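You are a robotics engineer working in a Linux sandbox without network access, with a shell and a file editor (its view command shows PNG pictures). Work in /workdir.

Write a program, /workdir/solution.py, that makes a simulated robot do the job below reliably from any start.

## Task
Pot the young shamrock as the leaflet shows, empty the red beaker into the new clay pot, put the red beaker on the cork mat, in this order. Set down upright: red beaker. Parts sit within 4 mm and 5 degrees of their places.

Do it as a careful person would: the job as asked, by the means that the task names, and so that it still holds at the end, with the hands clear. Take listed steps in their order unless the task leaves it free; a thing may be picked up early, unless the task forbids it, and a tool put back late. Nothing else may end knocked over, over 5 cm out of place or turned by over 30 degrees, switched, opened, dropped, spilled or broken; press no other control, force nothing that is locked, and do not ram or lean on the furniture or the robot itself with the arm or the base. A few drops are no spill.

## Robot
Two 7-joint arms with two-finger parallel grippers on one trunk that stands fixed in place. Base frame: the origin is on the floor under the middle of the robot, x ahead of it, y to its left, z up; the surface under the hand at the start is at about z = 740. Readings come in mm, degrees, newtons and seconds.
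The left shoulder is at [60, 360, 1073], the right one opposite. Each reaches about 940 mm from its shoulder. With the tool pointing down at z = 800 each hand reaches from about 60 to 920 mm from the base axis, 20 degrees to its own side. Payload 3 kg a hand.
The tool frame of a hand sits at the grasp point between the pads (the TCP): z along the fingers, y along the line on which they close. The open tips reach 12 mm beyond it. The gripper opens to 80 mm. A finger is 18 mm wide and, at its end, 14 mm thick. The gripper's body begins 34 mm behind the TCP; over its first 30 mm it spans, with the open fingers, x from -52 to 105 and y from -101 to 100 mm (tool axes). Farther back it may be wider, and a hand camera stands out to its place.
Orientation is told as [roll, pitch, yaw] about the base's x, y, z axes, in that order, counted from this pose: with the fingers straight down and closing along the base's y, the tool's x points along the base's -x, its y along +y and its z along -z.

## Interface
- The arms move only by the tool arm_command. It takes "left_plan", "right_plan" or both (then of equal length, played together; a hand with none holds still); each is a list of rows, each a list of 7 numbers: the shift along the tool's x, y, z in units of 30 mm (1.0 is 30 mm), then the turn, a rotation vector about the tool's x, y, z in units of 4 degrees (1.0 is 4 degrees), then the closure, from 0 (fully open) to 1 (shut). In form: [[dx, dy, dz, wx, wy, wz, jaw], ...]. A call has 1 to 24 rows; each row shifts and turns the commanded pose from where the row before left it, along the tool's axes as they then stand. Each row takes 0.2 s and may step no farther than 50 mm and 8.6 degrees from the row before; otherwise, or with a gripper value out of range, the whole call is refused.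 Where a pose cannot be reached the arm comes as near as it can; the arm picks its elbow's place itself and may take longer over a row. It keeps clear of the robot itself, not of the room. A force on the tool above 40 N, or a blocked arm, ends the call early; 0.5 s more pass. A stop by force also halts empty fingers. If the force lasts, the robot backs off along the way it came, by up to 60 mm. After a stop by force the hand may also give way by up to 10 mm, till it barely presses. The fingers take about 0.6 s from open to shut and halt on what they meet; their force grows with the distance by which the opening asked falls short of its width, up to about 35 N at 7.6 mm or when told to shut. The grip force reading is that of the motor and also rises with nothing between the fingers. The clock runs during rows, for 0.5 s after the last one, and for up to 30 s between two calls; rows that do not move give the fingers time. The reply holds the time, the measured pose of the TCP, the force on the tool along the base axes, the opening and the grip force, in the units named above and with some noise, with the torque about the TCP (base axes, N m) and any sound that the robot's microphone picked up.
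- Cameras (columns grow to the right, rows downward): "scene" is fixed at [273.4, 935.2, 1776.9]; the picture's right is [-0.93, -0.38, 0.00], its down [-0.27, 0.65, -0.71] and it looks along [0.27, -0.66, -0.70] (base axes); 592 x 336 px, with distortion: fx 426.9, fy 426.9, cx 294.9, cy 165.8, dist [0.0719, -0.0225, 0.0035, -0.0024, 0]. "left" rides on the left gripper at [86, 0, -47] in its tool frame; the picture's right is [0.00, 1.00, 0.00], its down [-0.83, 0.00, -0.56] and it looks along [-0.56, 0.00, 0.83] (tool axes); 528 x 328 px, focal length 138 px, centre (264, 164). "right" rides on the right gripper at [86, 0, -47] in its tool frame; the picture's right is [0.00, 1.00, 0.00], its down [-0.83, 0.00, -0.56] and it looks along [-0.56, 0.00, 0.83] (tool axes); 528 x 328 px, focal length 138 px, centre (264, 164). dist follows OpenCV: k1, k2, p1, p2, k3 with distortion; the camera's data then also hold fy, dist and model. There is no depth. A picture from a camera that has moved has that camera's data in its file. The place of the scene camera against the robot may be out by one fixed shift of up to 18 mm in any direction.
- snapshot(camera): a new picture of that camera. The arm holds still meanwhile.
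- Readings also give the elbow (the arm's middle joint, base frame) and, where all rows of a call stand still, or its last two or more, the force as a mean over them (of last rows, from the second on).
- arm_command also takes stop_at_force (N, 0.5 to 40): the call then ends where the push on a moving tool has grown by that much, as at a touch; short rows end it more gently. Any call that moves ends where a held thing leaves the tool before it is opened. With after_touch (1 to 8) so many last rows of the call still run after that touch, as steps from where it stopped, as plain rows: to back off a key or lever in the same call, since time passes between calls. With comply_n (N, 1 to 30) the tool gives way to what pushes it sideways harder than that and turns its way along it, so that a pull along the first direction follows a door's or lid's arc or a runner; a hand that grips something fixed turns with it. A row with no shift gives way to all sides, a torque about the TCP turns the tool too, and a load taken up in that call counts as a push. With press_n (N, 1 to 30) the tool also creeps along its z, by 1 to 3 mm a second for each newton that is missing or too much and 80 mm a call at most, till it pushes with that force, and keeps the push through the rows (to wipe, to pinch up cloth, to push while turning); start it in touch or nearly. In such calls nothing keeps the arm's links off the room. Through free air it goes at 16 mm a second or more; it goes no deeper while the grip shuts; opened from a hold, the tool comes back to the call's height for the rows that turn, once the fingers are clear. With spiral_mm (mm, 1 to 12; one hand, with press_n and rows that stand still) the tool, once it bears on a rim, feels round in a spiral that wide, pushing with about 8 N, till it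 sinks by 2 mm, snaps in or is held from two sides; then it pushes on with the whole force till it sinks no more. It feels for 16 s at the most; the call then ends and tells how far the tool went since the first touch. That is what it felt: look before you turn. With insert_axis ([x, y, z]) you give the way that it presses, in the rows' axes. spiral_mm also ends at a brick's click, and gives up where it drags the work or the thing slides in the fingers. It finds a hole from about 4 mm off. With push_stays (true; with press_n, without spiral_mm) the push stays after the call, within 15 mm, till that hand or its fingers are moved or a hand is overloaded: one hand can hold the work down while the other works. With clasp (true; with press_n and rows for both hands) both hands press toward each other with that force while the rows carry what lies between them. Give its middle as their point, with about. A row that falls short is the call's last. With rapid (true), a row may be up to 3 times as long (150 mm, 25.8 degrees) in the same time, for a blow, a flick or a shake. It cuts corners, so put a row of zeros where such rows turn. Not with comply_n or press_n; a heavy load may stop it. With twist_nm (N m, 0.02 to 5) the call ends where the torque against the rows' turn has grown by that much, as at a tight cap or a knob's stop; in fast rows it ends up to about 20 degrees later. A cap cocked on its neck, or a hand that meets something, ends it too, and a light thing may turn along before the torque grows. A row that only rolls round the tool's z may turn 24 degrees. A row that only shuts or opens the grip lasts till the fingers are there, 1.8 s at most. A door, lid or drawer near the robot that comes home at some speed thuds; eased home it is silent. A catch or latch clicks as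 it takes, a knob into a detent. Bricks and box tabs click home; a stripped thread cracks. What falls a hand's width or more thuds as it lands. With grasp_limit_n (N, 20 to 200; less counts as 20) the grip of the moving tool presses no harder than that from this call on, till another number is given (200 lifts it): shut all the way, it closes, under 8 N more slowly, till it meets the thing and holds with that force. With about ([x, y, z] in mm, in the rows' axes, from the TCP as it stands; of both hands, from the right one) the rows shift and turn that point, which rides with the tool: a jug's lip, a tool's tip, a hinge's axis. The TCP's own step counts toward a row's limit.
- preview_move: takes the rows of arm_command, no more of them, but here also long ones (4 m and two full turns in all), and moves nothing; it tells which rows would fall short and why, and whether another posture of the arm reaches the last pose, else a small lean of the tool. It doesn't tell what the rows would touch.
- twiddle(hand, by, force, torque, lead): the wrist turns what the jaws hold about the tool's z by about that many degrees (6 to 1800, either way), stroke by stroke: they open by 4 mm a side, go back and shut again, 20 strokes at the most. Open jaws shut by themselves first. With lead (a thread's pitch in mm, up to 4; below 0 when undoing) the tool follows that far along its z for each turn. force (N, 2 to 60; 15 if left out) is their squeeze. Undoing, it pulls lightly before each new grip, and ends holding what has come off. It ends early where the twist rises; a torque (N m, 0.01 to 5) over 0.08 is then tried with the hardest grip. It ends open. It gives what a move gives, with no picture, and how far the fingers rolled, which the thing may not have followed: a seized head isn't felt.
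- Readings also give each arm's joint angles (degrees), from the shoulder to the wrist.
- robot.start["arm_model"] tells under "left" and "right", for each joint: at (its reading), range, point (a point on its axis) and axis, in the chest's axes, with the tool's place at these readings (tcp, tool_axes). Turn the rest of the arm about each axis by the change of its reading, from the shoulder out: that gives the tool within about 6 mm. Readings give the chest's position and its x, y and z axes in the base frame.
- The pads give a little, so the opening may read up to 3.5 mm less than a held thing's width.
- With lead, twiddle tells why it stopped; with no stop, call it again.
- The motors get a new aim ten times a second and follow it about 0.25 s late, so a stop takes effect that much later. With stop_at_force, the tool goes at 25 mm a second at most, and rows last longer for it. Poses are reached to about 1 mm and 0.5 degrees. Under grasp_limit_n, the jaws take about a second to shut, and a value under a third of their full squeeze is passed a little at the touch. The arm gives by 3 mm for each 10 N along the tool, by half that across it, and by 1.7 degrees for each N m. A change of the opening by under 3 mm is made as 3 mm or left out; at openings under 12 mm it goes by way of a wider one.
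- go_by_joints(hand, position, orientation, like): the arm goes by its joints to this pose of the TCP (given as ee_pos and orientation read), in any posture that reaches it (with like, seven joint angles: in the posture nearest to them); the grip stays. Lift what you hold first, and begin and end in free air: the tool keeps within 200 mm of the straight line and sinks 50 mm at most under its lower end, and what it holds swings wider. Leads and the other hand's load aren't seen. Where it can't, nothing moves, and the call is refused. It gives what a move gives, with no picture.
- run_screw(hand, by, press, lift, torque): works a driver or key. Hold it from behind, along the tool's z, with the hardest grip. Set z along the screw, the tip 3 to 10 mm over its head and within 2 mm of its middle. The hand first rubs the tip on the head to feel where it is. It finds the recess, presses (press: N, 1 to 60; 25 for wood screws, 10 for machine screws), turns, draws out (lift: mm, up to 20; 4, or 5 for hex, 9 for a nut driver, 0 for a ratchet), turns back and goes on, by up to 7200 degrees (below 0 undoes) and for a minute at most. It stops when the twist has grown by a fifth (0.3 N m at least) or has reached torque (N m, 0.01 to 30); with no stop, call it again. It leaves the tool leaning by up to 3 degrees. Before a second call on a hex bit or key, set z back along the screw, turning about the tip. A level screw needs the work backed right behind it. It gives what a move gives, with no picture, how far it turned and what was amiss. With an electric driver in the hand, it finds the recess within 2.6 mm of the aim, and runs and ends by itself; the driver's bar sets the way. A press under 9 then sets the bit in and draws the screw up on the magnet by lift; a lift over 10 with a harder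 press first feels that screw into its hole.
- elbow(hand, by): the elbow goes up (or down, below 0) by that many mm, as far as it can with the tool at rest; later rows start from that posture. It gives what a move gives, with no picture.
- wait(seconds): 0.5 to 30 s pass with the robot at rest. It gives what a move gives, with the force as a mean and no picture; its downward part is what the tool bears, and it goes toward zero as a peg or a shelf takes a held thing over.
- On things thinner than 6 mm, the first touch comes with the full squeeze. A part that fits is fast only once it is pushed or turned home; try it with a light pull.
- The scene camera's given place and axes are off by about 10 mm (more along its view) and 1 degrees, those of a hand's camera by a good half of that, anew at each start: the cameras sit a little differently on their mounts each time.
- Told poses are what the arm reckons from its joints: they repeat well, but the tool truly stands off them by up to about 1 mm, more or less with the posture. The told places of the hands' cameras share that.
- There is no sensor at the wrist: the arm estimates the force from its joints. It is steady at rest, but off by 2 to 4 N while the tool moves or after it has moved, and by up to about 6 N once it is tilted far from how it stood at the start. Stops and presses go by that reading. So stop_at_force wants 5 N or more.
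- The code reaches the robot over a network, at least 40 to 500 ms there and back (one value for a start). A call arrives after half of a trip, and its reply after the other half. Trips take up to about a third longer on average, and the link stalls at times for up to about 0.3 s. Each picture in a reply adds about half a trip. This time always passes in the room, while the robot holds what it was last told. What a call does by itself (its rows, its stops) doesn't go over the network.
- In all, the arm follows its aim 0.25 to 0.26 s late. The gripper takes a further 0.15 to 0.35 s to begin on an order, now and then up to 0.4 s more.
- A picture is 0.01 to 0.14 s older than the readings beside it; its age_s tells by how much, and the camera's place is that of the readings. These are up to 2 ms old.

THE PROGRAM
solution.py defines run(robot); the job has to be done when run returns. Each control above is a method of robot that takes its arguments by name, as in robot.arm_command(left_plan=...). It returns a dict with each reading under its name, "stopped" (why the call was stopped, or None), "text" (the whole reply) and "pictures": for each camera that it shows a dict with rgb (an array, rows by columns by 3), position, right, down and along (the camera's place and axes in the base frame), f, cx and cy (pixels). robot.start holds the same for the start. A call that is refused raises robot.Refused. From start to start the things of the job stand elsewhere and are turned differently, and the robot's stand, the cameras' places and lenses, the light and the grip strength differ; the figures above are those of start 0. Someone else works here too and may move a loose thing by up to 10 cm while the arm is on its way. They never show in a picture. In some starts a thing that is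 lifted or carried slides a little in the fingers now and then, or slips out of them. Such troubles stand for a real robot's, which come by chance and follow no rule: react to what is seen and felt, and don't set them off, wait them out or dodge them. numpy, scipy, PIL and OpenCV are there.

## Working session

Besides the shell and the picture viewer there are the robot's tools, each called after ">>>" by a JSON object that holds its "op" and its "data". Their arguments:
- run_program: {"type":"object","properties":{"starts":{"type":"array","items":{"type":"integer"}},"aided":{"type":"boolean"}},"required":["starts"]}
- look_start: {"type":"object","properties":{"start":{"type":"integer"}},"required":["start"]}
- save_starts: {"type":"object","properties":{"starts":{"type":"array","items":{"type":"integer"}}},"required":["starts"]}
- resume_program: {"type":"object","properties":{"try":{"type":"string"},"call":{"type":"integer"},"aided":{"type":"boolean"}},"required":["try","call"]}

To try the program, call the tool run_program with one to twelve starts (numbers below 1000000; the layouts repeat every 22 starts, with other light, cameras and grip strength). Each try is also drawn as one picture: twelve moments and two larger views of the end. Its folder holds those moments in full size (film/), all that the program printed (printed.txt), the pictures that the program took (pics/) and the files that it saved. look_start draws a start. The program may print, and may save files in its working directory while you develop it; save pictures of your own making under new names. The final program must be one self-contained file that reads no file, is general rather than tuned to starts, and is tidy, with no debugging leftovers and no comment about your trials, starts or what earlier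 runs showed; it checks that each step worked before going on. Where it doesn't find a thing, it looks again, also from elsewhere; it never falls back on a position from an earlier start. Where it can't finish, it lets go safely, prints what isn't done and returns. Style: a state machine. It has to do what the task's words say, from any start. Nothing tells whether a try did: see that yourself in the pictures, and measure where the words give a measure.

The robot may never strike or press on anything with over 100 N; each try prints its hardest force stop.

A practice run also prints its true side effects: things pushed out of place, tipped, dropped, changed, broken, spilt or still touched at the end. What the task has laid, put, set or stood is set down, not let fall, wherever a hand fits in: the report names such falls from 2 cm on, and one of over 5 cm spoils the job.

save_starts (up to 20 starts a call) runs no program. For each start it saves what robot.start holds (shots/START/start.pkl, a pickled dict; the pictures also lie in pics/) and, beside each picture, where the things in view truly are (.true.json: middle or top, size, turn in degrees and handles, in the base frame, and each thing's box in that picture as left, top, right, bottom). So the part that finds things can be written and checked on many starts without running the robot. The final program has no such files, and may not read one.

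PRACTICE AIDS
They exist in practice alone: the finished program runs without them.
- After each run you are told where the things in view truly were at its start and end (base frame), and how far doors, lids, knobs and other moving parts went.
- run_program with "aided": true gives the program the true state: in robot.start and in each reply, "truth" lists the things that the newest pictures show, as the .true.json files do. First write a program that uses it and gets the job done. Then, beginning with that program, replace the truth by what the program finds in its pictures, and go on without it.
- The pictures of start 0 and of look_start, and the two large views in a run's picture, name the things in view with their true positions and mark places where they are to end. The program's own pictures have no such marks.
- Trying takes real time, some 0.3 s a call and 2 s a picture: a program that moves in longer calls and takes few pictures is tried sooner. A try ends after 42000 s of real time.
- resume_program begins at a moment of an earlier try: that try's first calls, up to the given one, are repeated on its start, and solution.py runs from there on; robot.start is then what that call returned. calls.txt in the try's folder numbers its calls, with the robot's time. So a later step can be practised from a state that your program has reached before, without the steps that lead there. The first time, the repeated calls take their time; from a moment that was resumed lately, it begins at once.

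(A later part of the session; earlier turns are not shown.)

```bash
cd /workdir && cat src/30_eyes.py
```

```text
# ------------------------------------------------------------------------------------------------------ vision

# Spans of hue, saturation and brightness, all from logarithms of the colour against that of the table top.
ANY = (-999.0, 999.0)
COLOURS = {
    "stand": ((20, 42), (0.17, 0.45), (-2.2, -0.35)),
    "saucer": ((174, 200), (0.17, 9.0), ANY),
    "pot": ((21, 37), (0.38, 9.0), ANY),
    "drainage disc": ((28, 80), (0.027, 0.13), (-1.3, 9.0)),
    "pale": ((10, 90), (-1.0, 0.4), (-1.3, 9.0)),
    "coir disc": ((39, 52), (0.42, 0.85), ANY),
    "shamrock": (ANY, (-1.0, 0.25), (-9.0, -0.7)),
    "leaves": ((108, 150), (0.2, 9.0), ANY),
    "label": ((71, 92), (0.45, 9.0), ANY),
    "block": ((38, 57), (0.18, 0.46), (-2.0, -0.38)),
    "beaker": ((0, 19), (0.36, 9.0), ANY),
    "mat": ((50, 63), (0.29, 0.5), (-0.8, 0.3)),
    "leaflet": (ANY, (-1.0, 0.3), (-0.3, 9.0)),
}

# What tells the inside of an outline from the outside, where that is not just the thing's colour against white.
TONES = {"drainage disc": {"drainage disc": 1, "pale": 1}, "shamrock": {"shamrock": 1, "leaves": 1, "leaflet": -0.5}}

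# How each thing is searched for: the colour and height of slices through it, and the turns to try.
SEARCHES = {
    "saucer": ([("saucer", 25)], [0]),
    "pot": ([("pot", 10), ("pot", 45), ("pot", 84)], [0]),
    "beaker": ([("beaker", 10), ("beaker", 70), ("beaker", 135)], [0]),
    "stand": ([("stand", 20)], range(0, 180, 5)),
    "mat": ([("mat", 5)], range(0, 90, 5)),
    "shamrock": ([("shamrock", 8), ("leaves", 80), ("leaves", 100)], [0]),
    "label": ([("label", 22), ("label", 40)], range(-180, 0, 8)),
    "leaflet": ([("leaflet", 130), ("leaflet", 180), ("leaflet", 230)], range(-114, -65, 3)),
    "coir disc": ([("coir disc", 12)], [0]),
}
TABLE_REGION = ((500.0, 1130.0), (-660.0, 660.0))
LEAFLET_REGION = ((840.0, 1200.0), (-660.0, 660.0))

# How far a fit may shift and turn a pose along and about its own axes.
RESTING = (20.0, 20.0, 0.0, 0.0, 0.0, 10.0)
NUDGED = (3.0, 3.0, 0.0, 0.0, 0.0, 1.0)
MOUNTED = (4.0, 4.0, 8.0, 0.6, 0.6, 0.6)

# How many pixels from an outline its edges are looked for, round by round.
NEAR, FAR = (6, 4, 2, 1.5), (14, 9, 6, 4, 2, 1.5)

# The radius of the shamrock's leaves as seen from straight above, all the way round from its x axis.
FOLIAGE = (44.4, 44.8, 47.8, 50.5, 46.5, 38.8, 41.4, 46.0, 45.5, 47.9, 50.1, 47.5, 43.4, 39.4, 41.7, 42.0, 43.2, 44.2,
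           46.5, 43.8, 39.9, 41.7, 42.4, 43.8, 46.6, 47.7, 44.9, 37.7, 37.9, 42.5, 43.0, 44.0, 45.8, 50.0, 42.9, 41.6)
FOLIAGE_HEIGHT, FOLIAGE_EYE = 80.0, 240.0
HOLES = np.vstack([ring(0, 0, 1), ring(16, 0, 6)])

# A measured pose, the share of what was looked at that bears it out, and how many points of it were in sight.
Fit = namedtuple("Fit", "pose support count")
SURE, GONE, FEW = 0.55, 0.3, 40
NEAREST = 30.0


class Camera:
    """What has been learnt about a hand camera: its true seat on the mount, and the colour it gives the table."""

    def __init__(self):
        self.mount, self.white = np.eye(4), None


class View:
    """One picture of a hand camera."""

    def __init__(self, picture, camera, tool, opening, load=None):
        self.rgb, self.camera, self.tool, self.opening = picture["rgb"].astype(np.float32), camera, tool, opening
        self.load = load or World()
        self.told = frame(apply(tool, LENS[None])[0], np.column_stack([picture[k] for k in ("right", "down", "along")]))
        self.focal, self.centre = picture["f"], np.array([picture["cx"], picture["cy"]]) - 0.5
        self.maps = {}

    @property
    def eye(self):
        return place_of(self.told @ self.camera.mount)

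    def project(self, points, mount=None):
        """The pixels of points; those behind the camera land far outside of the picture."""
        pose = self.told @ (self.camera.mount if mount is None else mount)
        local = (points - place_of(pose)) @ pose[:3, :3]
        return np.clip(local[..., :2] / np.maximum(local[..., 2:], 1e-3) * self.focal + self.centre, -2e4, 2e4)

    def likeness(self, colour, softness=1.0):
        """How much each pixel looks like a colour, from 0 to 1."""
        if (colour, softness) not in self.maps:
            rgb = cv2.GaussianBlur(self.rgb, (0, 0), 0.6) / self.camera.white
            red, green, blue = np.moveaxis(np.log(rgb + 0.02), -1, 0)
            hue = (np.degrees(np.arctan2(green - blue, red - green)) + 90) % 360 - 90
            features = hue, np.hypot(green - blue, red - green), np.log(rgb.mean(axis=-1) + 0.02)
            result = np.ones_like(hue)
            for feature, (low, high), soft in zip(features, COLOURS[colour], (5.0, 0.008 + 0.12 * features[1], 0.2)):
                result *= np.clip(0.5 + np.minimum(feature - low, high - feature) / (soft * softness), 0.0, 1.0)
            self.maps[colour, softness] = result.astype(np.float32)
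        return self.maps[colour, softness]

    def unhidden(self, margin, subject=None):
        """1 where the own gripper, grown by a margin, and its load, unless that is the subject, hide nothing."""
        mask = np.ones(self.rgb.shape[:2], np.float32)
        solids = [apply(self.tool, corners(np.array(box) + (-margin, margin)))
                  for box in fingers(self.opening) + [((-20, 20), (-100, 100), (-40, -34))]]
        solids += [apply(pose, SHAPES[name].skin) for name, pose in self.load.without(subject).items()]
        for solid in solids:
            cv2.fillConvexPoly(mask, cv2.convexHull(np.rint(self.project(solid)).astype(np.int32)), 0.0)
        return mask

    @staticmethod
    def sample(image, pixels):
        return map_coordinates(image, [pixels[..., 1], pixels[..., 0]], order=1)

    def in_sight(self, points, world):
        """Whether no thing stands between each point and the camera."""
        lengths = np.minimum(np.arange(3.0, 300.0, 3.0), np.linalg.norm(self.eye - points, axis=1)[:, None])
        rays = points[:, None] + unit(self.eye - points)[:, None] * lengths[..., None]
        return world.distance(rays, 2.0, table=False).min(axis=1, initial=2.0) > 0.5

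    def shown(self, points, world):
        """The pixels of those points that nothing hides."""
        pixels = self.project(points)
        return pixels[(self.sample(self.unhidden(2), pixels) > 0.99) & self.in_sight(points, world)]

    def outline(self, name, pose, world):
        """Points of a thing on its outline, as far as nothing hides them, with their pixels and outward normals."""
        unhidden = cv2.erode(self.unhidden(1.5, name), np.ones((3, 3)), borderValue=0)
        parts, polygons = [(np.zeros((0, 3)), np.zeros((0, 2)))], []
        for hull in SHAPES[name].hulls:
            hull = hull[apply(inverse(self.told) @ pose, hull)[:, 2] > NEAREST / 3]
            if len(hull) < 4:
                continue
            pixels = self.project(apply(pose, hull)).astype(np.float32)
            loop = cv2.convexHull(pixels, returnPoints=False)[:, 0]
            loop = np.append(loop, loop[0])
            shares = np.linspace(0, 1, 32, endpoint=False)[:, None, None]
            points = (hull[loop[:-1]] * (1 - shares) + hull[loop[1:]] * shares).swapaxes(0, 1).reshape(-1, 3)
            steps = np.repeat(np.diff(pixels[loop], axis=0), len(shares), axis=0)
            track = self.project(apply(pose, points)).clip(0, unhidden.shape[::-1])
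            walked = np.concatenate([[0.0], np.cumsum(np.linalg.norm(np.diff(track, axis=0), axis=1) + 1e-6)])
            marks = np.arange(0.5, walked[-1], max(1.5, walked[-1] / 250))
            points = np.column_stack([np.interp(marks, walked, axis) for axis in points.T])
            parts.append((points, unit(steps[np.searchsorted(walked, marks) - 1][:, ::-1] * (1, -1))))
            polygons.append(pixels[loop])
        points, normals = (np.vstack(column) for column in zip(*parts))
        placed = apply(pose, points)
        pixels = self.project(placed)
        free = np.minimum(*(self.sample(unhidden, pixels + side * normals) for side in (3, -3))) > 0.99
        free &= apply(inverse(self.told), placed)[:, 2] > NEAREST
        for polygon in polygons if len(polygons) > 1 else []:
            free &= np.array([cv2.pointPolygonTest(polygon, tuple(p), False) < 0 for p in pixels + normals], bool)
        free[free] = self.in_sight(placed[free], world.without(name))
        return points[free], pixels[free], normals[free]

    def edges(self, colour, pixels, normals, reach):
        """How far along each normal the colour ends, and where such an edge was found."""
        steps = np.arange(-reach - 3, reach + 3.01, 0.25)
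        line = pixels[:, None] + steps[:, None] * normals[:, None]
        rgb = np.stack([self.sample(self.rgb[..., c], line) for c in range(3)], axis=-1)
        rgb = 3 * rgb - 2 * self.camera.white * np.mean(rgb / self.camera.white, axis=-1, keepdims=True)
        tones = TONES.get(colour, {colour: 1, "leaflet": -0.5})
        inner = sum(share * self.likeness(tone, 6) for tone, share in tones.items())
        like = np.cumsum(self.sample(inner, line), axis=1)
        contrast = np.linalg.norm(rgb[:, 15:-9] - rgb[:, 9:-15], axis=-1)
        ending = (like[:, 9:-15] - like[:, :-24] - like[:, 24:] + like[:, 15:-9]) / 9
        peak = np.zeros(contrast.shape, bool)
        peak[:, 1:-1] = (contrast[:, 1:-1] >= contrast[:, :-2]) & (contrast[:, 1:-1] >= contrast[:, 2:])
        score = peak * (contrast > 4) * (ending > 0.05) * ending * contrast
        score *= 1 - 0.4 * (steps[12:-12] / reach) ** 2
        best = score.argmax(axis=1).clip(1, score.shape[1] - 2)
        before, top, after = (np.take_along_axis(contrast, best[:, None] + k, axis=1)[:, 0] for k in (-1, 0, 1))
        fraction = np.clip(0.5 * (before - after) / np.minimum(before - 2 * top + after, -1e-6), -1, 1)
        return steps[best + 12] + 0.25 * fraction, score.max(axis=1, initial=0.0) > 0


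def grid_of(region, cell):
    return np.stack(np.meshgrid(*(np.arange(low, high, cell) for low, high in region), indexing="ij"), axis=-1)


def raised(grid, z):
    return np.concatenate([grid, np.full(grid.shape[:-1] + (1,), float(z))], axis=-1)


def learn_white(views):
    """The table top is the commonest pale colour at the table's height."""
    points = raised(grid_of(((540, 900), (-500, 500)), 8), TABLE).reshape(-1, 3)
    samples = []
    for view in views:
        pixels = view.project(points)
        pixels = pixels[view.sample(view.unhidden(12), pixels) > 0.99]
        samples.append(np.column_stack([view.sample(view.rgb[..., c], pixels) for c in range(3)]))
    samples = np.vstack(samples)
    white = np.median(samples, axis=0)
    for _ in range(3):
        white = np.median(samples[np.ptp(np.log((samples + 2) / white), axis=1) < 0.08], axis=0)
    return white


def search(name, views, world, region=TABLE_REGION, base=TABLE, margin=2.0):
    """The free place where slices through a thing best match its colours in the views, and how well they do."""
    slices, yaws = SEARCHES[name]
    shape, cell = SHAPES[name], 8.0 if name == "leaflet" else 3.0
    grid = grid_of(region, cell)
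    half = int(shape.radius / cell) + 8
    local = grid_of([(-half * cell, (half + 0.5) * cell)] * 2, cell)
    scores = np.zeros((len(yaws),) + grid.shape[:2], np.float32)
    for colour, height in slices:
        points = raised(grid, base + height)
        total, weight = np.zeros(grid.shape[:2], np.float32), np.zeros(grid.shape[:2], np.float32)
        for view in views:
            pixels = view.project(points).astype(np.float32)
            trust = cv2.remap(view.unhidden(margin), pixels, None, cv2.INTER_LINEAR)
            trust *= (300 / np.linalg.norm(points - view.eye, axis=-1)) ** 2
            total += trust * cv2.remap(view.likeness(colour), pixels, None, cv2.INTER_LINEAR)
            weight += trust
        plan = total / (weight + 0.05)
        for score, yaw in zip(scores, yaws):
            section = raised(local, height) @ turning(UP * yaw)
            solid = shape.distance(section) < cell * 0.6
            inside = cv2.fillConvexPoly(np.zeros(solid.shape, np.uint8), cv2.convexHull(
                cv2.findNonZero(solid.astype(np.uint8))), 1)
            gap = cv2.distanceTransform(1 - inside, cv2.DIST_L2, 3)
            around = (gap > 1.5) & (gap < 5)
            if name == "leaflet":
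                # Only the ends of a board tell it from what lies before and behind it.
                around &= np.abs(section[..., 0]) > 215
                inside[np.abs(section[..., 0]) < 165] = 0
            kernel = inside / inside.sum() - 0.7 * around / around.sum()
            score += cv2.filter2D(plan, -1, kernel.astype(np.float32), borderType=cv2.BORDER_CONSTANT) / len(slices)
    scores[:, world.without(name, "mat", "block").distance(raised(grid, base + 10), 30.0, table=False) < 8] = 0
    turn, row, column = np.unravel_index(scores.argmax(), scores.shape)
    return upright(*grid[row, column], base, yaws[turn]), float(scores.max())


def fit(views, world, freedom, reaches=NEAR, cameras=(), about=None):
    """Fit the outlines of some things, and the mounts of some cameras, to the edges in the views.

    The freedom of each thing is told along and about its own axes, or those of the frame given as about.
    """
    starts = {**{name: world[name] for name in freedom}, **{camera: camera.mount for camera in cameras}}
    spreads = {**freedom, **dict.fromkeys(cameras, MOUNTED)}
    unknowns = [(key, axis) for key in starts for axis in np.flatnonzero(spreads[key])]
    values = np.zeros(len(unknowns))

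    def pose_at(key, values):
        change = np.zeros(6)
        for (owner, axis), value in zip(unknowns, values):
            if owner == key:
                change[axis] = value * spreads[key][axis]
        pivot = starts[key] if about is None else about
        return pivot @ frame(change[:3], turning(change[3:])) @ inverse(pivot) @ starts[key]

    def misses(group, values):
        view, name, points, targets, normals = group
        mount = pose_at(view.camera, values) if view.camera in cameras else None
        return np.sum((view.project(apply(pose_at(name, values), points), mount) - targets) * normals, axis=1)

    for reach in reaches:
        groups, counts = [], dict.fromkeys(freedom, 0)
        for view, name in product(views, freedom):
            points, pixels, normals = view.outline(name, pose_at(name, values), world)
            # From very near, a millimetre is more than a pixel and counts as the unit of error.
            zoom = np.maximum(1.0, view.focal / np.linalg.norm(apply(pose_at(name, values), points) - view.eye, axis=1))
            offsets, found = view.edges(name, pixels, normals, reach * (np.median(zoom) if len(zoom) else 1.0))
            counts[name] += len(points)
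            targets = pixels + offsets[:, None] * normals
            groups.append((view, name, points[found], targets[found], (normals / zoom[:, None])[found]))
        errors = np.concatenate([misses(group, values) for group in groups])
        slopes = np.column_stack([np.concatenate([
            (misses(group, values + 0.01 * nudge) - misses(group, values)) / 0.01
            if key in (group[1], group[0].camera) else np.zeros(len(group[2])) for group in groups])
            for (key, _), nudge in zip(unknowns, np.eye(len(unknowns)))])
        step = np.zeros(len(unknowns))
        for scale in reach * np.array([1.0, 0.5, 0.3, 0.2, 0.2]):
            weighted = slopes.T / (1 + ((errors + slopes @ step) / scale) ** 2)
            step = -np.linalg.solve(weighted @ slopes + 10 * np.eye(len(step)), weighted @ errors + 10 * values)
        values += step
        for camera in cameras:
            camera.mount = pose_at(camera, values)
    close = dict.fromkeys(freedom, 0)
    for group in groups:
        close[group[1]] += int(np.sum(np.abs(misses(group, values)) < 0.9))
    return {name: Fit(pose_at(name, values), close[name] / max(counts[name], 1), counts[name]) for name in freedom}


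def darkness(views, world, points):
    """How dark some points look in the views that show them, against the table; 0 if none does."""
    levels = np.concatenate([view.sample(view.rgb[..., 1], view.shown(points, world)) / view.camera.white[1]
                             for view in views])
    return 1 - np.median(levels) if len(levels) else 0.0


def fit_holes(views, region, base):
    """The drainage disc's pose from its seven holes: its colour is too like that of the table."""
    grid, patch = grid_of(region, 1.0), raised(grid_of([(-19, 20)] * 2, 1.0), 0)
    fits = []
    for view in views:
        pixels = view.project(raised(grid, base + SHAPES["drainage disc"].height)).astype(np.float32)
        plan = np.log(cv2.remap(view.rgb[..., 1], pixels, None, cv2.INTER_LINEAR) + 5)
        spread = np.sqrt(np.abs(cv2.blur(plan ** 2, (39, 39)) - cv2.blur(plan, (39, 39)) ** 2) + 1e-4)
        for yaw in range(0, 60, 6):
            holes = np.exp(-np.sum((patch[..., None, :] - apply(upright(yaw=yaw), HOLES)) ** 2, axis=-1) / 7).sum(-1)
            match = cv2.filter2D(plan, -1, (holes.mean() - holes) / (holes.std() * holes.size)) / spread
            place = np.average(grid.reshape(-1, 2), axis=0, weights=np.exp(40 * (match - match.max())).ravel())
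            fits.append(Fit(upright(*place, base), float(match.max()), match.size))
    return max(fits, key=lambda each: each.support)


def fit_foliage(view, pose):
    """The shamrock's pose from the outline of its leaves in a view from above."""
    known = np.fft.rfft(FOLIAGE)[:len(FOLIAGE) // 2] * 2 / len(FOLIAGE)
    circles = np.array([ring(radius, FOLIAGE_HEIGHT, 180) for radius in np.arange(28.25, 58.0, 0.5)])
    # This measure of green is blind to both the grey of the table and the red of the pot.
    green = view.rgb / view.camera.white @ (-0.31, 1.0, -0.69) * cv2.dilate(view.likeness("leaves"), np.ones((5, 5)))
    place = place_of(pose)
    for _ in range(6):
        rays = view.sample(green, view.project(circles + place))
        covered = np.clip((rays / max(np.median(rays[:16]), 0.03) - 0.2) / 0.3, 0.0, 1.0)
        outline = 28 + 0.5 * np.maximum.accumulate(covered[::-1]).sum(axis=0)
        seen = np.fft.rfft(outline)[:len(known)] * 2 / len(outline)
        matches = np.fft.irfft(np.concatenate([[0, 0], (seen * known.conj())[2:]]), 360) * 180
        yaw = matches.argmax()
        offset = seen[1] - known[1] * np.exp(-1j * np.radians(yaw))
        place = place + (offset.real, -offset.imag, 0.0)
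    likeness = matches.max() / (np.linalg.norm(seen[2:]) * np.linalg.norm(known[2:]) + 1e-6)
    return Fit(upright(*place, yaw), likeness ** 2 * (abs(seen[0] - known[0]) < 10), len(outline))


def surroundings(pose, span):
    return [(centre - span, centre + span) for centre in place_of(pose)[:2]]


def fit_leaves(view, world):
    """How much green there is where the shamrock's leaves are thought to be."""
    pose = world["shamrock"]
    heart = view.shown(apply(pose, np.vstack([ring(30, 90, 30), ring(20, 105, 30)])), world.without("shamrock"))
    green = cv2.dilate(view.likeness("leaves"), np.ones((5, 5)))
    return Fit(pose, view.sample(green, heart).sum() / max(len(heart), 1), len(heart))


def measure(name, view, world, freedom=NUDGED, about=None):
    """The pose of a thing near the place where it is thought to be."""
    if name == "drainage disc" and name not in view.load:
        return fit_holes([view], surroundings(world[name], 30), world[name][2, 3])
    fits = [fit([view], world, {name: freedom}, reaches, about=about)[name]
            for reaches in ([NEAR] if freedom is NUDGED else [NEAR, FAR])]
    return max(fits, key=lambda each: each.support)
```

```bash
cd /workdir && cat src/50_job.py
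```

```text
# --------------------------------------------------------------------------------------------------------- job

STEPS = ("saucer", "pot", "drainage disc", "coir disc", "shamrock", "label", "soil", "beaker")

# What each part is aimed at while it is carried. The beaker hides its goals, so it goes by the last look at them.
BEARERS = {"saucer": "stand", "pot": "saucer", "drainage disc": "pot", "coir disc": "pot", "shamrock": "pot",
           "label": "stand"}

# Where the left camera surveys the table from, with the hand's azimuth and lean; the right one mirrors it.
SURVEY = (((570, 330, 1080), 0, -8), ((700, 400, 1050), -80, -15), ((600, 60, 1080), -15, -15),
          ((720, -10, 1040), 75, -10), ((550, 200, 1010), -25, 12))
PARKED = (430.0, 480.0, 1120.0)
LANDMARKS = ("saucer", "pot", "beaker", "stand", "mat")
TALL = ("saucer", "pot", "shamrock", "label", "beaker")
TOUCH = 7.0


class Stuck(Exception):
    """The job cannot go on."""


class Job:
    """The state machine. Each state is a method that returns the next state."""

    def __init__(self, robot):
        self.robot, self.readings = robot, dict(robot.start)
        self.arms = [Arm(robot, side, self.readings) for side in ("left", "right")]
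        self.cameras = {arm: Camera() for arm in self.arms}
        self.world, self.ground, self.doubted = World(), None, set()
        self.todo, self.flaws = list(STEPS), []
        self.tries, self.alarms, self.stumbles = Counter(), Counter(), 0
        self.arm = self.name = self.transfer = self.asides = self.held = self.delivery = None

    def run(self):
        state = self.survey
        try:
            while state:
                state = state()
        except (Stuck, self.robot.Refused) as reason:
            print("Stopped:", reason)
            self.give_up()
        for arm in self.arms:
            self.park(arm)
        for line in self.flaws + [step + ": not done" for step in self.todo]:
            print(line)

    # States

    def survey(self):
        """Look over the table with both hands, calibrate their cameras and find every thing."""
        views = self.sweep()
        for camera in self.cameras.values():
            camera.white = learn_white([view for view in views if view.camera is camera])
        for name in LANDMARKS:
            self.world[name] = search(name, views, self.world, margin=12)[0]
        fit(views, self.world, dict.fromkeys(LANDMARKS, RESTING), (8, 6, 4, 3, 2, 1.5), tuple(self.cameras.values()))
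        missing = [name for name in [*SEARCHES, "drainage disc"] if not self.find(name, views)]
        for name in missing:
            self.world.pop(name, None)
        for name in missing:
            if name != "leaflet" and not self.seek(name):
                raise Stuck("cannot find the " + name)
        turns = [self.world["stand"] @ upright(yaw=yaw) for yaw in (0, 180)]
        self.world["stand"] = max(turns, key=lambda pose: darkness(views, self.world, apply(pose, SLOT[None])))
        self.ground = cv2.convexHull(np.vstack([apply(pose, SHAPES[name].skin)[:, :2]
                                                for name, pose in self.world.items()]).astype(np.float32))
        if not self.examine("shamrock"):
            self.doubted.add("shamrock")
        return self.locate

    def locate(self):
        """Find again whatever is not where it was thought to be; what bears other things comes first."""
        for name in sorted(self.doubted, key=list(SHAPES).index):
            if not self.seek(name):
                raise Stuck("cannot find the " + name)
        self.doubted.clear()
        return self.judge

    def judge(self):
        """A step is done when its thing has been seen in its place; one that is nearly there is tried again."""
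        step = self.todo[0]
        if step != "soil":
            miss = np.linalg.norm(place_of(self.world[step] - self.seat()))
            final = miss < 20 and (step.endswith("disc") or self.tries[step] > 5)
            if miss < (15 if step == "beaker" else 4 if final or step == "saucer" else 2.5):
                self.todo.pop(0)
            elif final:
                self.flaws.append("%s: %.0f mm off its place" % (self.todo.pop(0), miss))
        return self.choose if self.todo else None

    def choose(self):
        """Plan the next transfer: the next step itself, or one that makes room for it."""
        step = self.todo[0]
        self.tries[step] += 1
        if self.tries[step] > 10:
            raise Stuck("too many tries at the " + step)
        goals = self.goals()
        if step == "saucer" and not workable(self.arms, self.world, self.world["stand"]):
            self.transfer = plan_stand(self.arms, self.world, self.ground)
        else:
            loose = [name for name in reversed(self.todo) if name not in ("soil", "label")]
            self.transfer = plan_step(self.arms, step.replace("soil", "beaker"), goals, self.world, self.ground, loose)
        if not self.transfer:
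            raise Stuck("no way to handle the " + step)
        self.arm, self.name = self.transfer.arm, self.transfer.name
        self.asides = None if self.transfer.goals is goals else self.transfer.goals
        self.world[self.name] = self.transfer.start
        return self.approach

    def approach(self):
        """Bring the open jaws round the thing by stages, looking at each whether it is still there."""
        arm, name, grip = self.arm, self.name, self.transfer.grip
        before, opening = backed(grip, STANDOFF), HANDLING[name].gap
        rise = max(0.0, SHAPES[name].height + 12 - apply(before, gripper_points(opening))[:, 2].min())
        stages = densified([shifted(before, UP * rise), before, grip][int(rise < 5):], step=30)
        if not self.travel(arm, self.world[name] @ stages[0], self.transfer.joints, opening):
            return self.recover
        for stage in [*stages[1:], grip]:
            view = self.look(arm)
            self.watch(view)
            if (self.doubted or not self.confirm(name, view, faint=stage is grip)
                    or not arm.follow([self.world[name] @ stage], step=10, stop_at_force=TOUCH)):
                return self.recover
        return self.grasp

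    def grasp(self):
        """Close the jaws and lift; their opening and the camera tell whether the thing is held."""
        arm, handling = self.arm, HANDLING[self.name]
        arm.set_jaws(0, grasp_limit_n=handling.squeeze)
        if not handling.widths[0] < arm.opening < handling.widths[1]:
            return self.recover
        self.held, self.stumbles = inverse(arm.pose) @ self.world[self.name], 0
        if arm.follow([shifted(arm.pose, UP * 24)], step=8) and self.weigh_up(self.look(arm)):
            return self.carry
        return self.recover

    def carry(self):
        """Take the thing to just above its goal, and correct that by sight until both agree."""
        arm, name = self.arm, self.name
        for looks in range(6):
            start = arm.pose @ self.held
            self.delivery = plan_delivery(arm, name, start, self.goals() if self.asides is None else self.asides,
                                          self.world)
            if not self.delivery:
                return self.divert
            if not arm.follow(self.delivery.path @ inverse(self.held), step=25, turn=5):
                return self.recover
            distance, angle = apart(start, shifted(self.delivery.path[-1], UP * (start - self.delivery.path[-1])[2, 3]))
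            if looks == 5 or looks and distance < 2.5 and angle < 2:
                return self.pour if len(self.delivery.goal) > 1 else self.set_down
            view = self.look(arm)
            if not self.weigh_up(view):
                return self.recover
            if self.asides is None and name in BEARERS and not self.confirm(BEARERS[name], view):
                if not self.seek("stand"):
                    self.doubted.add("stand")
                    return self.divert
                if name == "saucer" and not workable(self.arms, self.world, self.world["stand"]):
                    return self.divert

    def divert(self):
        """The goal cannot be reached with this grip: head for a free spot."""
        if self.asides is not None and len(self.asides) > 24:
            raise Stuck("nowhere to put the " + self.name)
        self.asides = self.free_places()
        return self.carry

    def pour(self):
        """Tip the beaker slowly, shaking it, with its lip between the leaves and the rim, and right it again."""
        arm, tools = self.arm, self.delivery.goal @ inverse(self.held)
        if (arm.follow(tools[:LEAD_IN], step=15, turn=4) and arm.follow([tools[LEAD_IN]], step=5, turn=1.5)
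                and arm.follow(tools[LEAD_IN + 1:], linger=5, shake=4.5)):
            self.robot.wait(seconds=1.0)
            self.todo.pop(0)
        reached = np.argmin([apart(arm.pose, tool)[1] for tool in tools])
        if arm.follow(tools[reached::-1], step=15, turn=5) and self.weigh_up(self.look(arm)):
            return self.carry
        return self.recover

    def set_down(self):
        """Lower the thing until it rests, let go and draw back."""
        arm, name, handling = self.arm, self.name, HANDLING[self.name]
        goal = self.delivery.goal[0]
        tool = goal @ inverse(self.held)
        overshoot = 0.0 if handling.drop and self.asides is None or name == "shamrock" else 1.5
        arm.follow([shifted(tool, UP * -overshoot)], step=5, stop_at_force=TOUCH)
        if name == "label" and (arm.pose - tool)[2, 3] > 3:
            arm.command([[0.0] * 6 + [arm.closure]], press_n=8, spiral_mm=4,
                        insert_axis=(-arm.pose[2, :3]).tolist())
        if not self.holding():
            return self.recover
        if (arm.pose - tool)[2, 3] > 4 and self.tries[self.todo[0]] < 8:
            self.tries[self.todo[0]] += 1
            arm.follow([shifted(arm.pose, UP * 20)], step=10)
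            return self.carry
        self.world[name] = shifted(goal, UP * ((TABLE if self.asides is not None else self.seat()[2, 3]) - goal[2, 3]))
        self.release()
        return self.check

    def check(self):
        """Measure where the thing has come to rest."""
        bearers = [] if self.asides is not None else ["mat" if self.name == "beaker" else "stand"]
        if not self.examine(self.name, *bearers):
            self.doubted.add(self.name)
        return self.locate

    def recover(self):
        """A move was cut short. With the thing still in hand, find another way; else draw back and look again."""
        if self.holding():
            self.stumbles += 1
            if self.stumbles < 5:
                return self.carry if self.stumbles < 3 else self.divert
        self.let_go()
        self.doubted.add(self.name)
        return self.locate

    # What the states share: goals

    def seat(self):
        """The place of the thing of the present step; the stack is kept to the middle of what bears it."""
        step = self.todo[0]
        if step not in SEATS:
            return shifted(self.world["mat"], UP * SHAPES["mat"].height)
        seat = self.world["stand"] @ SEATS[step]
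        below = [] if step == "label" else self.placed()[step != "pot":]
        centres = [place_of(seat)] + [place_of(self.world[part]) for part in below]
        return shifted(seat, ((np.min(centres, axis=0) + np.max(centres, axis=0)) / 2 - place_of(seat)) * (1, 1, 0))

    def placed(self):
        return [part for part in SEATS if part not in self.todo]

    def goals(self):
        return pourings(self.world) if self.todo[0] == "soil" else placings(self.todo[0], self.seat())

    def free_places(self):
        """The goals of putting the held thing aside."""
        world = self.world.moved(self.name, self.arm.pose @ self.held)
        return np.concatenate([spins(frame(spot))[:, None]
                               for spot in spread_spots([self.arm], self.name, world, self.ground, False)])

    # Looking

    def look(self, arm):
        picture = self.robot.snapshot(camera=arm.side)["pictures"][arm.side]
        load = World({self.name: arm.pose @ self.held} if self.held is not None and arm is self.arm else {})
        return View(picture, self.cameras[arm], arm.pose, arm.opening, load)

    def sweep(self):
        """Pictures of the whole table."""
        views = []
        for arm in self.arms:
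            for eye, azimuth, lean in SURVEY:
                axes = leaning(azimuth * arm.outward, lean)
                tool = frame(np.multiply(eye, (1, arm.outward, 1)) - axes @ LENS, axes)
                self.travel(arm, tool, arm.chain.solve(tool[None])[0][0])
                views.append(self.look(arm))
        return views

    def look_from(self, eye, target):
        """A picture from a given place, as a list that is empty if no hand gets there."""
        for arm in sorted(self.arms, key=lambda arm: (arm is not self.arm, -arm.outward * target[1])):
            choice = plan_view(arm, eye, target, self.world)
            if choice and self.travel(arm, *choice):
                return [self.look(arm)]
        return []

    def find(self, name, views, region=TABLE_REGION, base=TABLE):
        """Search the views for a thing that stands at some height. True if it is found."""
        if name == "drainage disc":
            result = fit_holes(views, region, base)
            found = result.support > 0.65
        else:
            pose, score = search(name, views, self.world, LEAFLET_REGION if name == "leaflet" else region, base)
            pose = shifted(pose, UP * 7 * (name == "label" and base == TABLE))
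            result = fit(views, self.world.moved(name, pose), {name: RESTING})[name]
            found = score > 0.3 and (result.support > SURE or name in ("shamrock", "leaflet"))
        if found:
            self.note(name, result.pose)
        return found

    def note(self, name, pose):
        """Enter a thing's new pose, and take along what belongs to it."""
        if name == "stand" and name in self.world:
            pose = pose @ upright(yaw=180 * (abs(wrapped(yaw_of(pose) - yaw_of(self.world[name]))) > 90))
        if name in ROUND and name in self.world:
            pose = upright(*place_of(pose), yaw_of(self.world[name]))
        stack = ["stand"] + self.placed()
        if name in stack and name in self.world:
            change = pose @ inverse(self.world[name])
            self.world.update({part: change @ self.world[part] for part in stack})
        if name == "label" and (name not in self.world or apart(self.world[name], self.world["block"])[0] < 10):
            self.world["block"] = shifted(pose, UP * -7)
        self.world[name] = pose

    def confirm(self, name, view, faint=False):
        """False if a view shows that a thing is not where it is thought to be; else its pose is refined."""
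        result = measure(name, view, self.world.without(*view.load))
        if result.count < FEW or name == "shamrock" and result.pose[2, 3] > TABLE + 20:
            return True
        near = np.linalg.norm(place_of(result.pose - self.world[name])) < 7
        if near and result.support > (0.7 if name == "stand" else SURE):
            self.note(name, result.pose)
            return True
        return near and faint and result.support > GONE or not self.alarm(name)

    def alarm(self, name):
        """Whether to heed a view that misses a thing: one found again and again in one step is just hard to see."""
        self.alarms[self.todo[0], name] += 1
        return self.alarms[self.todo[0], name] <= 2

    def watch(self, view):
        """Doubt the tall things on the table that a view shows to be gone."""
        for name in set(TALL) - set(self.placed()) - {self.name}:
            if np.linalg.norm(place_of(self.world[name]) - view.eye) < 400:
                result = fit_leaves(view, self.world) if name == "shamrock" else measure(name, view, self.world)
                if result.count >= FEW and result.support < GONE and self.alarm(name):
                    self.doubted.add(name)

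    def examine(self, name, *bearers):
        """Measure a thing, and those that bear it, from close above. True if it is about where it was thought."""
        foot = place_of(self.world[name])
        eye = foot + UP * (FOLIAGE_EYE if name == "shamrock" else SHAPES[name].height + 190)
        for view in self.look_from(eye - 130 * self.world[name][:3, 1] * (name == "label"), foot):
            self.watch(view)
            self.doubted.update(bearer for bearer in bearers if not self.confirm(bearer, view))
            result = (fit_foliage(view, self.world[name]) if name == "shamrock"
                      else measure(name, view, self.world, RESTING))
            if result.support > SURE:
                self.note(name, result.pose)
                return True
        return False

    def seek(self, name):
        """Look for a thing round its last place, then all over the table. True if it is found."""
        def found(views, region, base=TABLE):
            return views and self.find(name, views, region, base) and (name != "shamrock" or self.examine(name))

        if name in self.world:
            views = []
            for side in (1, -1):
                views += self.look_round(place_of(self.world[name]), side)
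                result = measure(name, views[-1], self.world) if views and name != "shamrock" else None
                if result and result.count >= FEW and result.support > 0.75:
                    # A glance past a load is too coarse for small corrections.
                    if self.held is None or np.linalg.norm(place_of(result.pose - self.world[name])) > 5:
                        self.note(name, result.pose)
                    return True
            last = self.world[name]
            if (last[2, 3] > TABLE + 3 and found(views, surroundings(last, 140), last[2, 3])
                    or found(views, surroundings(last, 240))):
                return True
        return self.held is None and found(self.sweep(), TABLE_REGION)

    def look_round(self, target, side):
        """A picture of a place from one side, as a list that is empty if no hand gets there."""
        if self.held is None:
            return self.look_from(target + (-130, 70 * side, 320), target)
        arm = self.arm
        delivery = plan_peek(arm, self.name, arm.pose @ self.held, target, side, self.world)
        return [self.look(arm)] if delivery and arm.follow(delivery.path @ inverse(self.held)) else []

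    def weigh_up(self, view):
        """Measure how the thing sits in the hand. False if it is not there."""
        name, handling = self.name, HANDLING[self.name]
        if not self.holding():
            return False
        # The shamrock hangs loosely, and stands up on its foot again when it is let go.
        pivot = view.load[name] if name == "shamrock" else view.tool
        result = measure(name, view, view.load, handling.play, pivot)
        if result.support > SURE:
            standing = upright(*place_of(result.pose), yaw_of(view.load[name]))
            self.held = inverse(view.tool) @ (standing if name == "shamrock" else result.pose)
        return True

    # Moving

    def travel(self, arm, tool, joints, opening=80):
        """Take an empty hand to a pose, straight if that is free and else from above. True if it got there."""
        for other in self.arms:
            if other is not arm:
                self.park(other)
        self.arm, arm.closure = arm, 1 - opening / 80
        way = densified([arm.pose, tool])
        posture = passable(arm, arm.joints, way, self.world)
        if (posture is None or posture_change(posture, joints) > 0.8
                or self.world.clearance(way, gripper_points(80), 40.0).min() < 25):
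            high = aloft(tool)
            arm.follow([aloft(arm.pose)])
            posture = passable(arm, joints, [tool, high], World())
            if posture is None or not arm.swing(high, posture):
                return False
            return arm.follow([shifted(tool, UP * min(90, (high - tool)[2, 3]))]) and arm.follow(
                [tool], step=8, stop_at_force=TOUCH)
        return arm.follow([tool], step=45, turn=8)

    def park(self, arm):
        tool = frame(np.multiply(PARKED, (1, arm.outward, 1)), POINTING_DOWN)
        if apart(arm.pose, tool)[0] > 20:
            arm.follow([aloft(arm.pose)])
            arm.swing(tool, arm.chain.solve(tool[None])[0][0])

    def release(self):
        """Open the jaws and draw back."""
        for opening in HANDLING[self.name].release if self.arm.closure == 1 else ():
            self.arm.set_jaws(opening)
        self.held = None
        self.arm.follow([backed(self.arm.pose, STANDOFF)], step=10)

    def let_go(self):
        """Lower whatever is still held until it rests, open the jaws and draw back."""
        if self.held is not None:
            load = self.arm.pose @ self.held
            self.world[self.name] = self.world.settled(self.name, load)
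            if self.holding():
                self.arm.follow([shifted(self.arm.pose, UP * (self.world[self.name] - load)[2, 3])], step=5,
                                stop_at_force=TOUCH)
        self.release()

    def holding(self):
        return (self.held is not None and not self.arm.slipped
                and self.arm.opening > HANDLING[self.name].widths[0] - 2)

    def give_up(self):
        """Put whatever is still held down on a free spot."""
        if self.holding():
            load = self.arm.pose @ self.held
            delivery = plan_delivery(self.arm, self.name, load, self.free_places(), self.world)
            if delivery:
                self.arm.follow(delivery.path @ inverse(self.held))
            self.let_go()


def run(robot):
    Job(robot).run()
```

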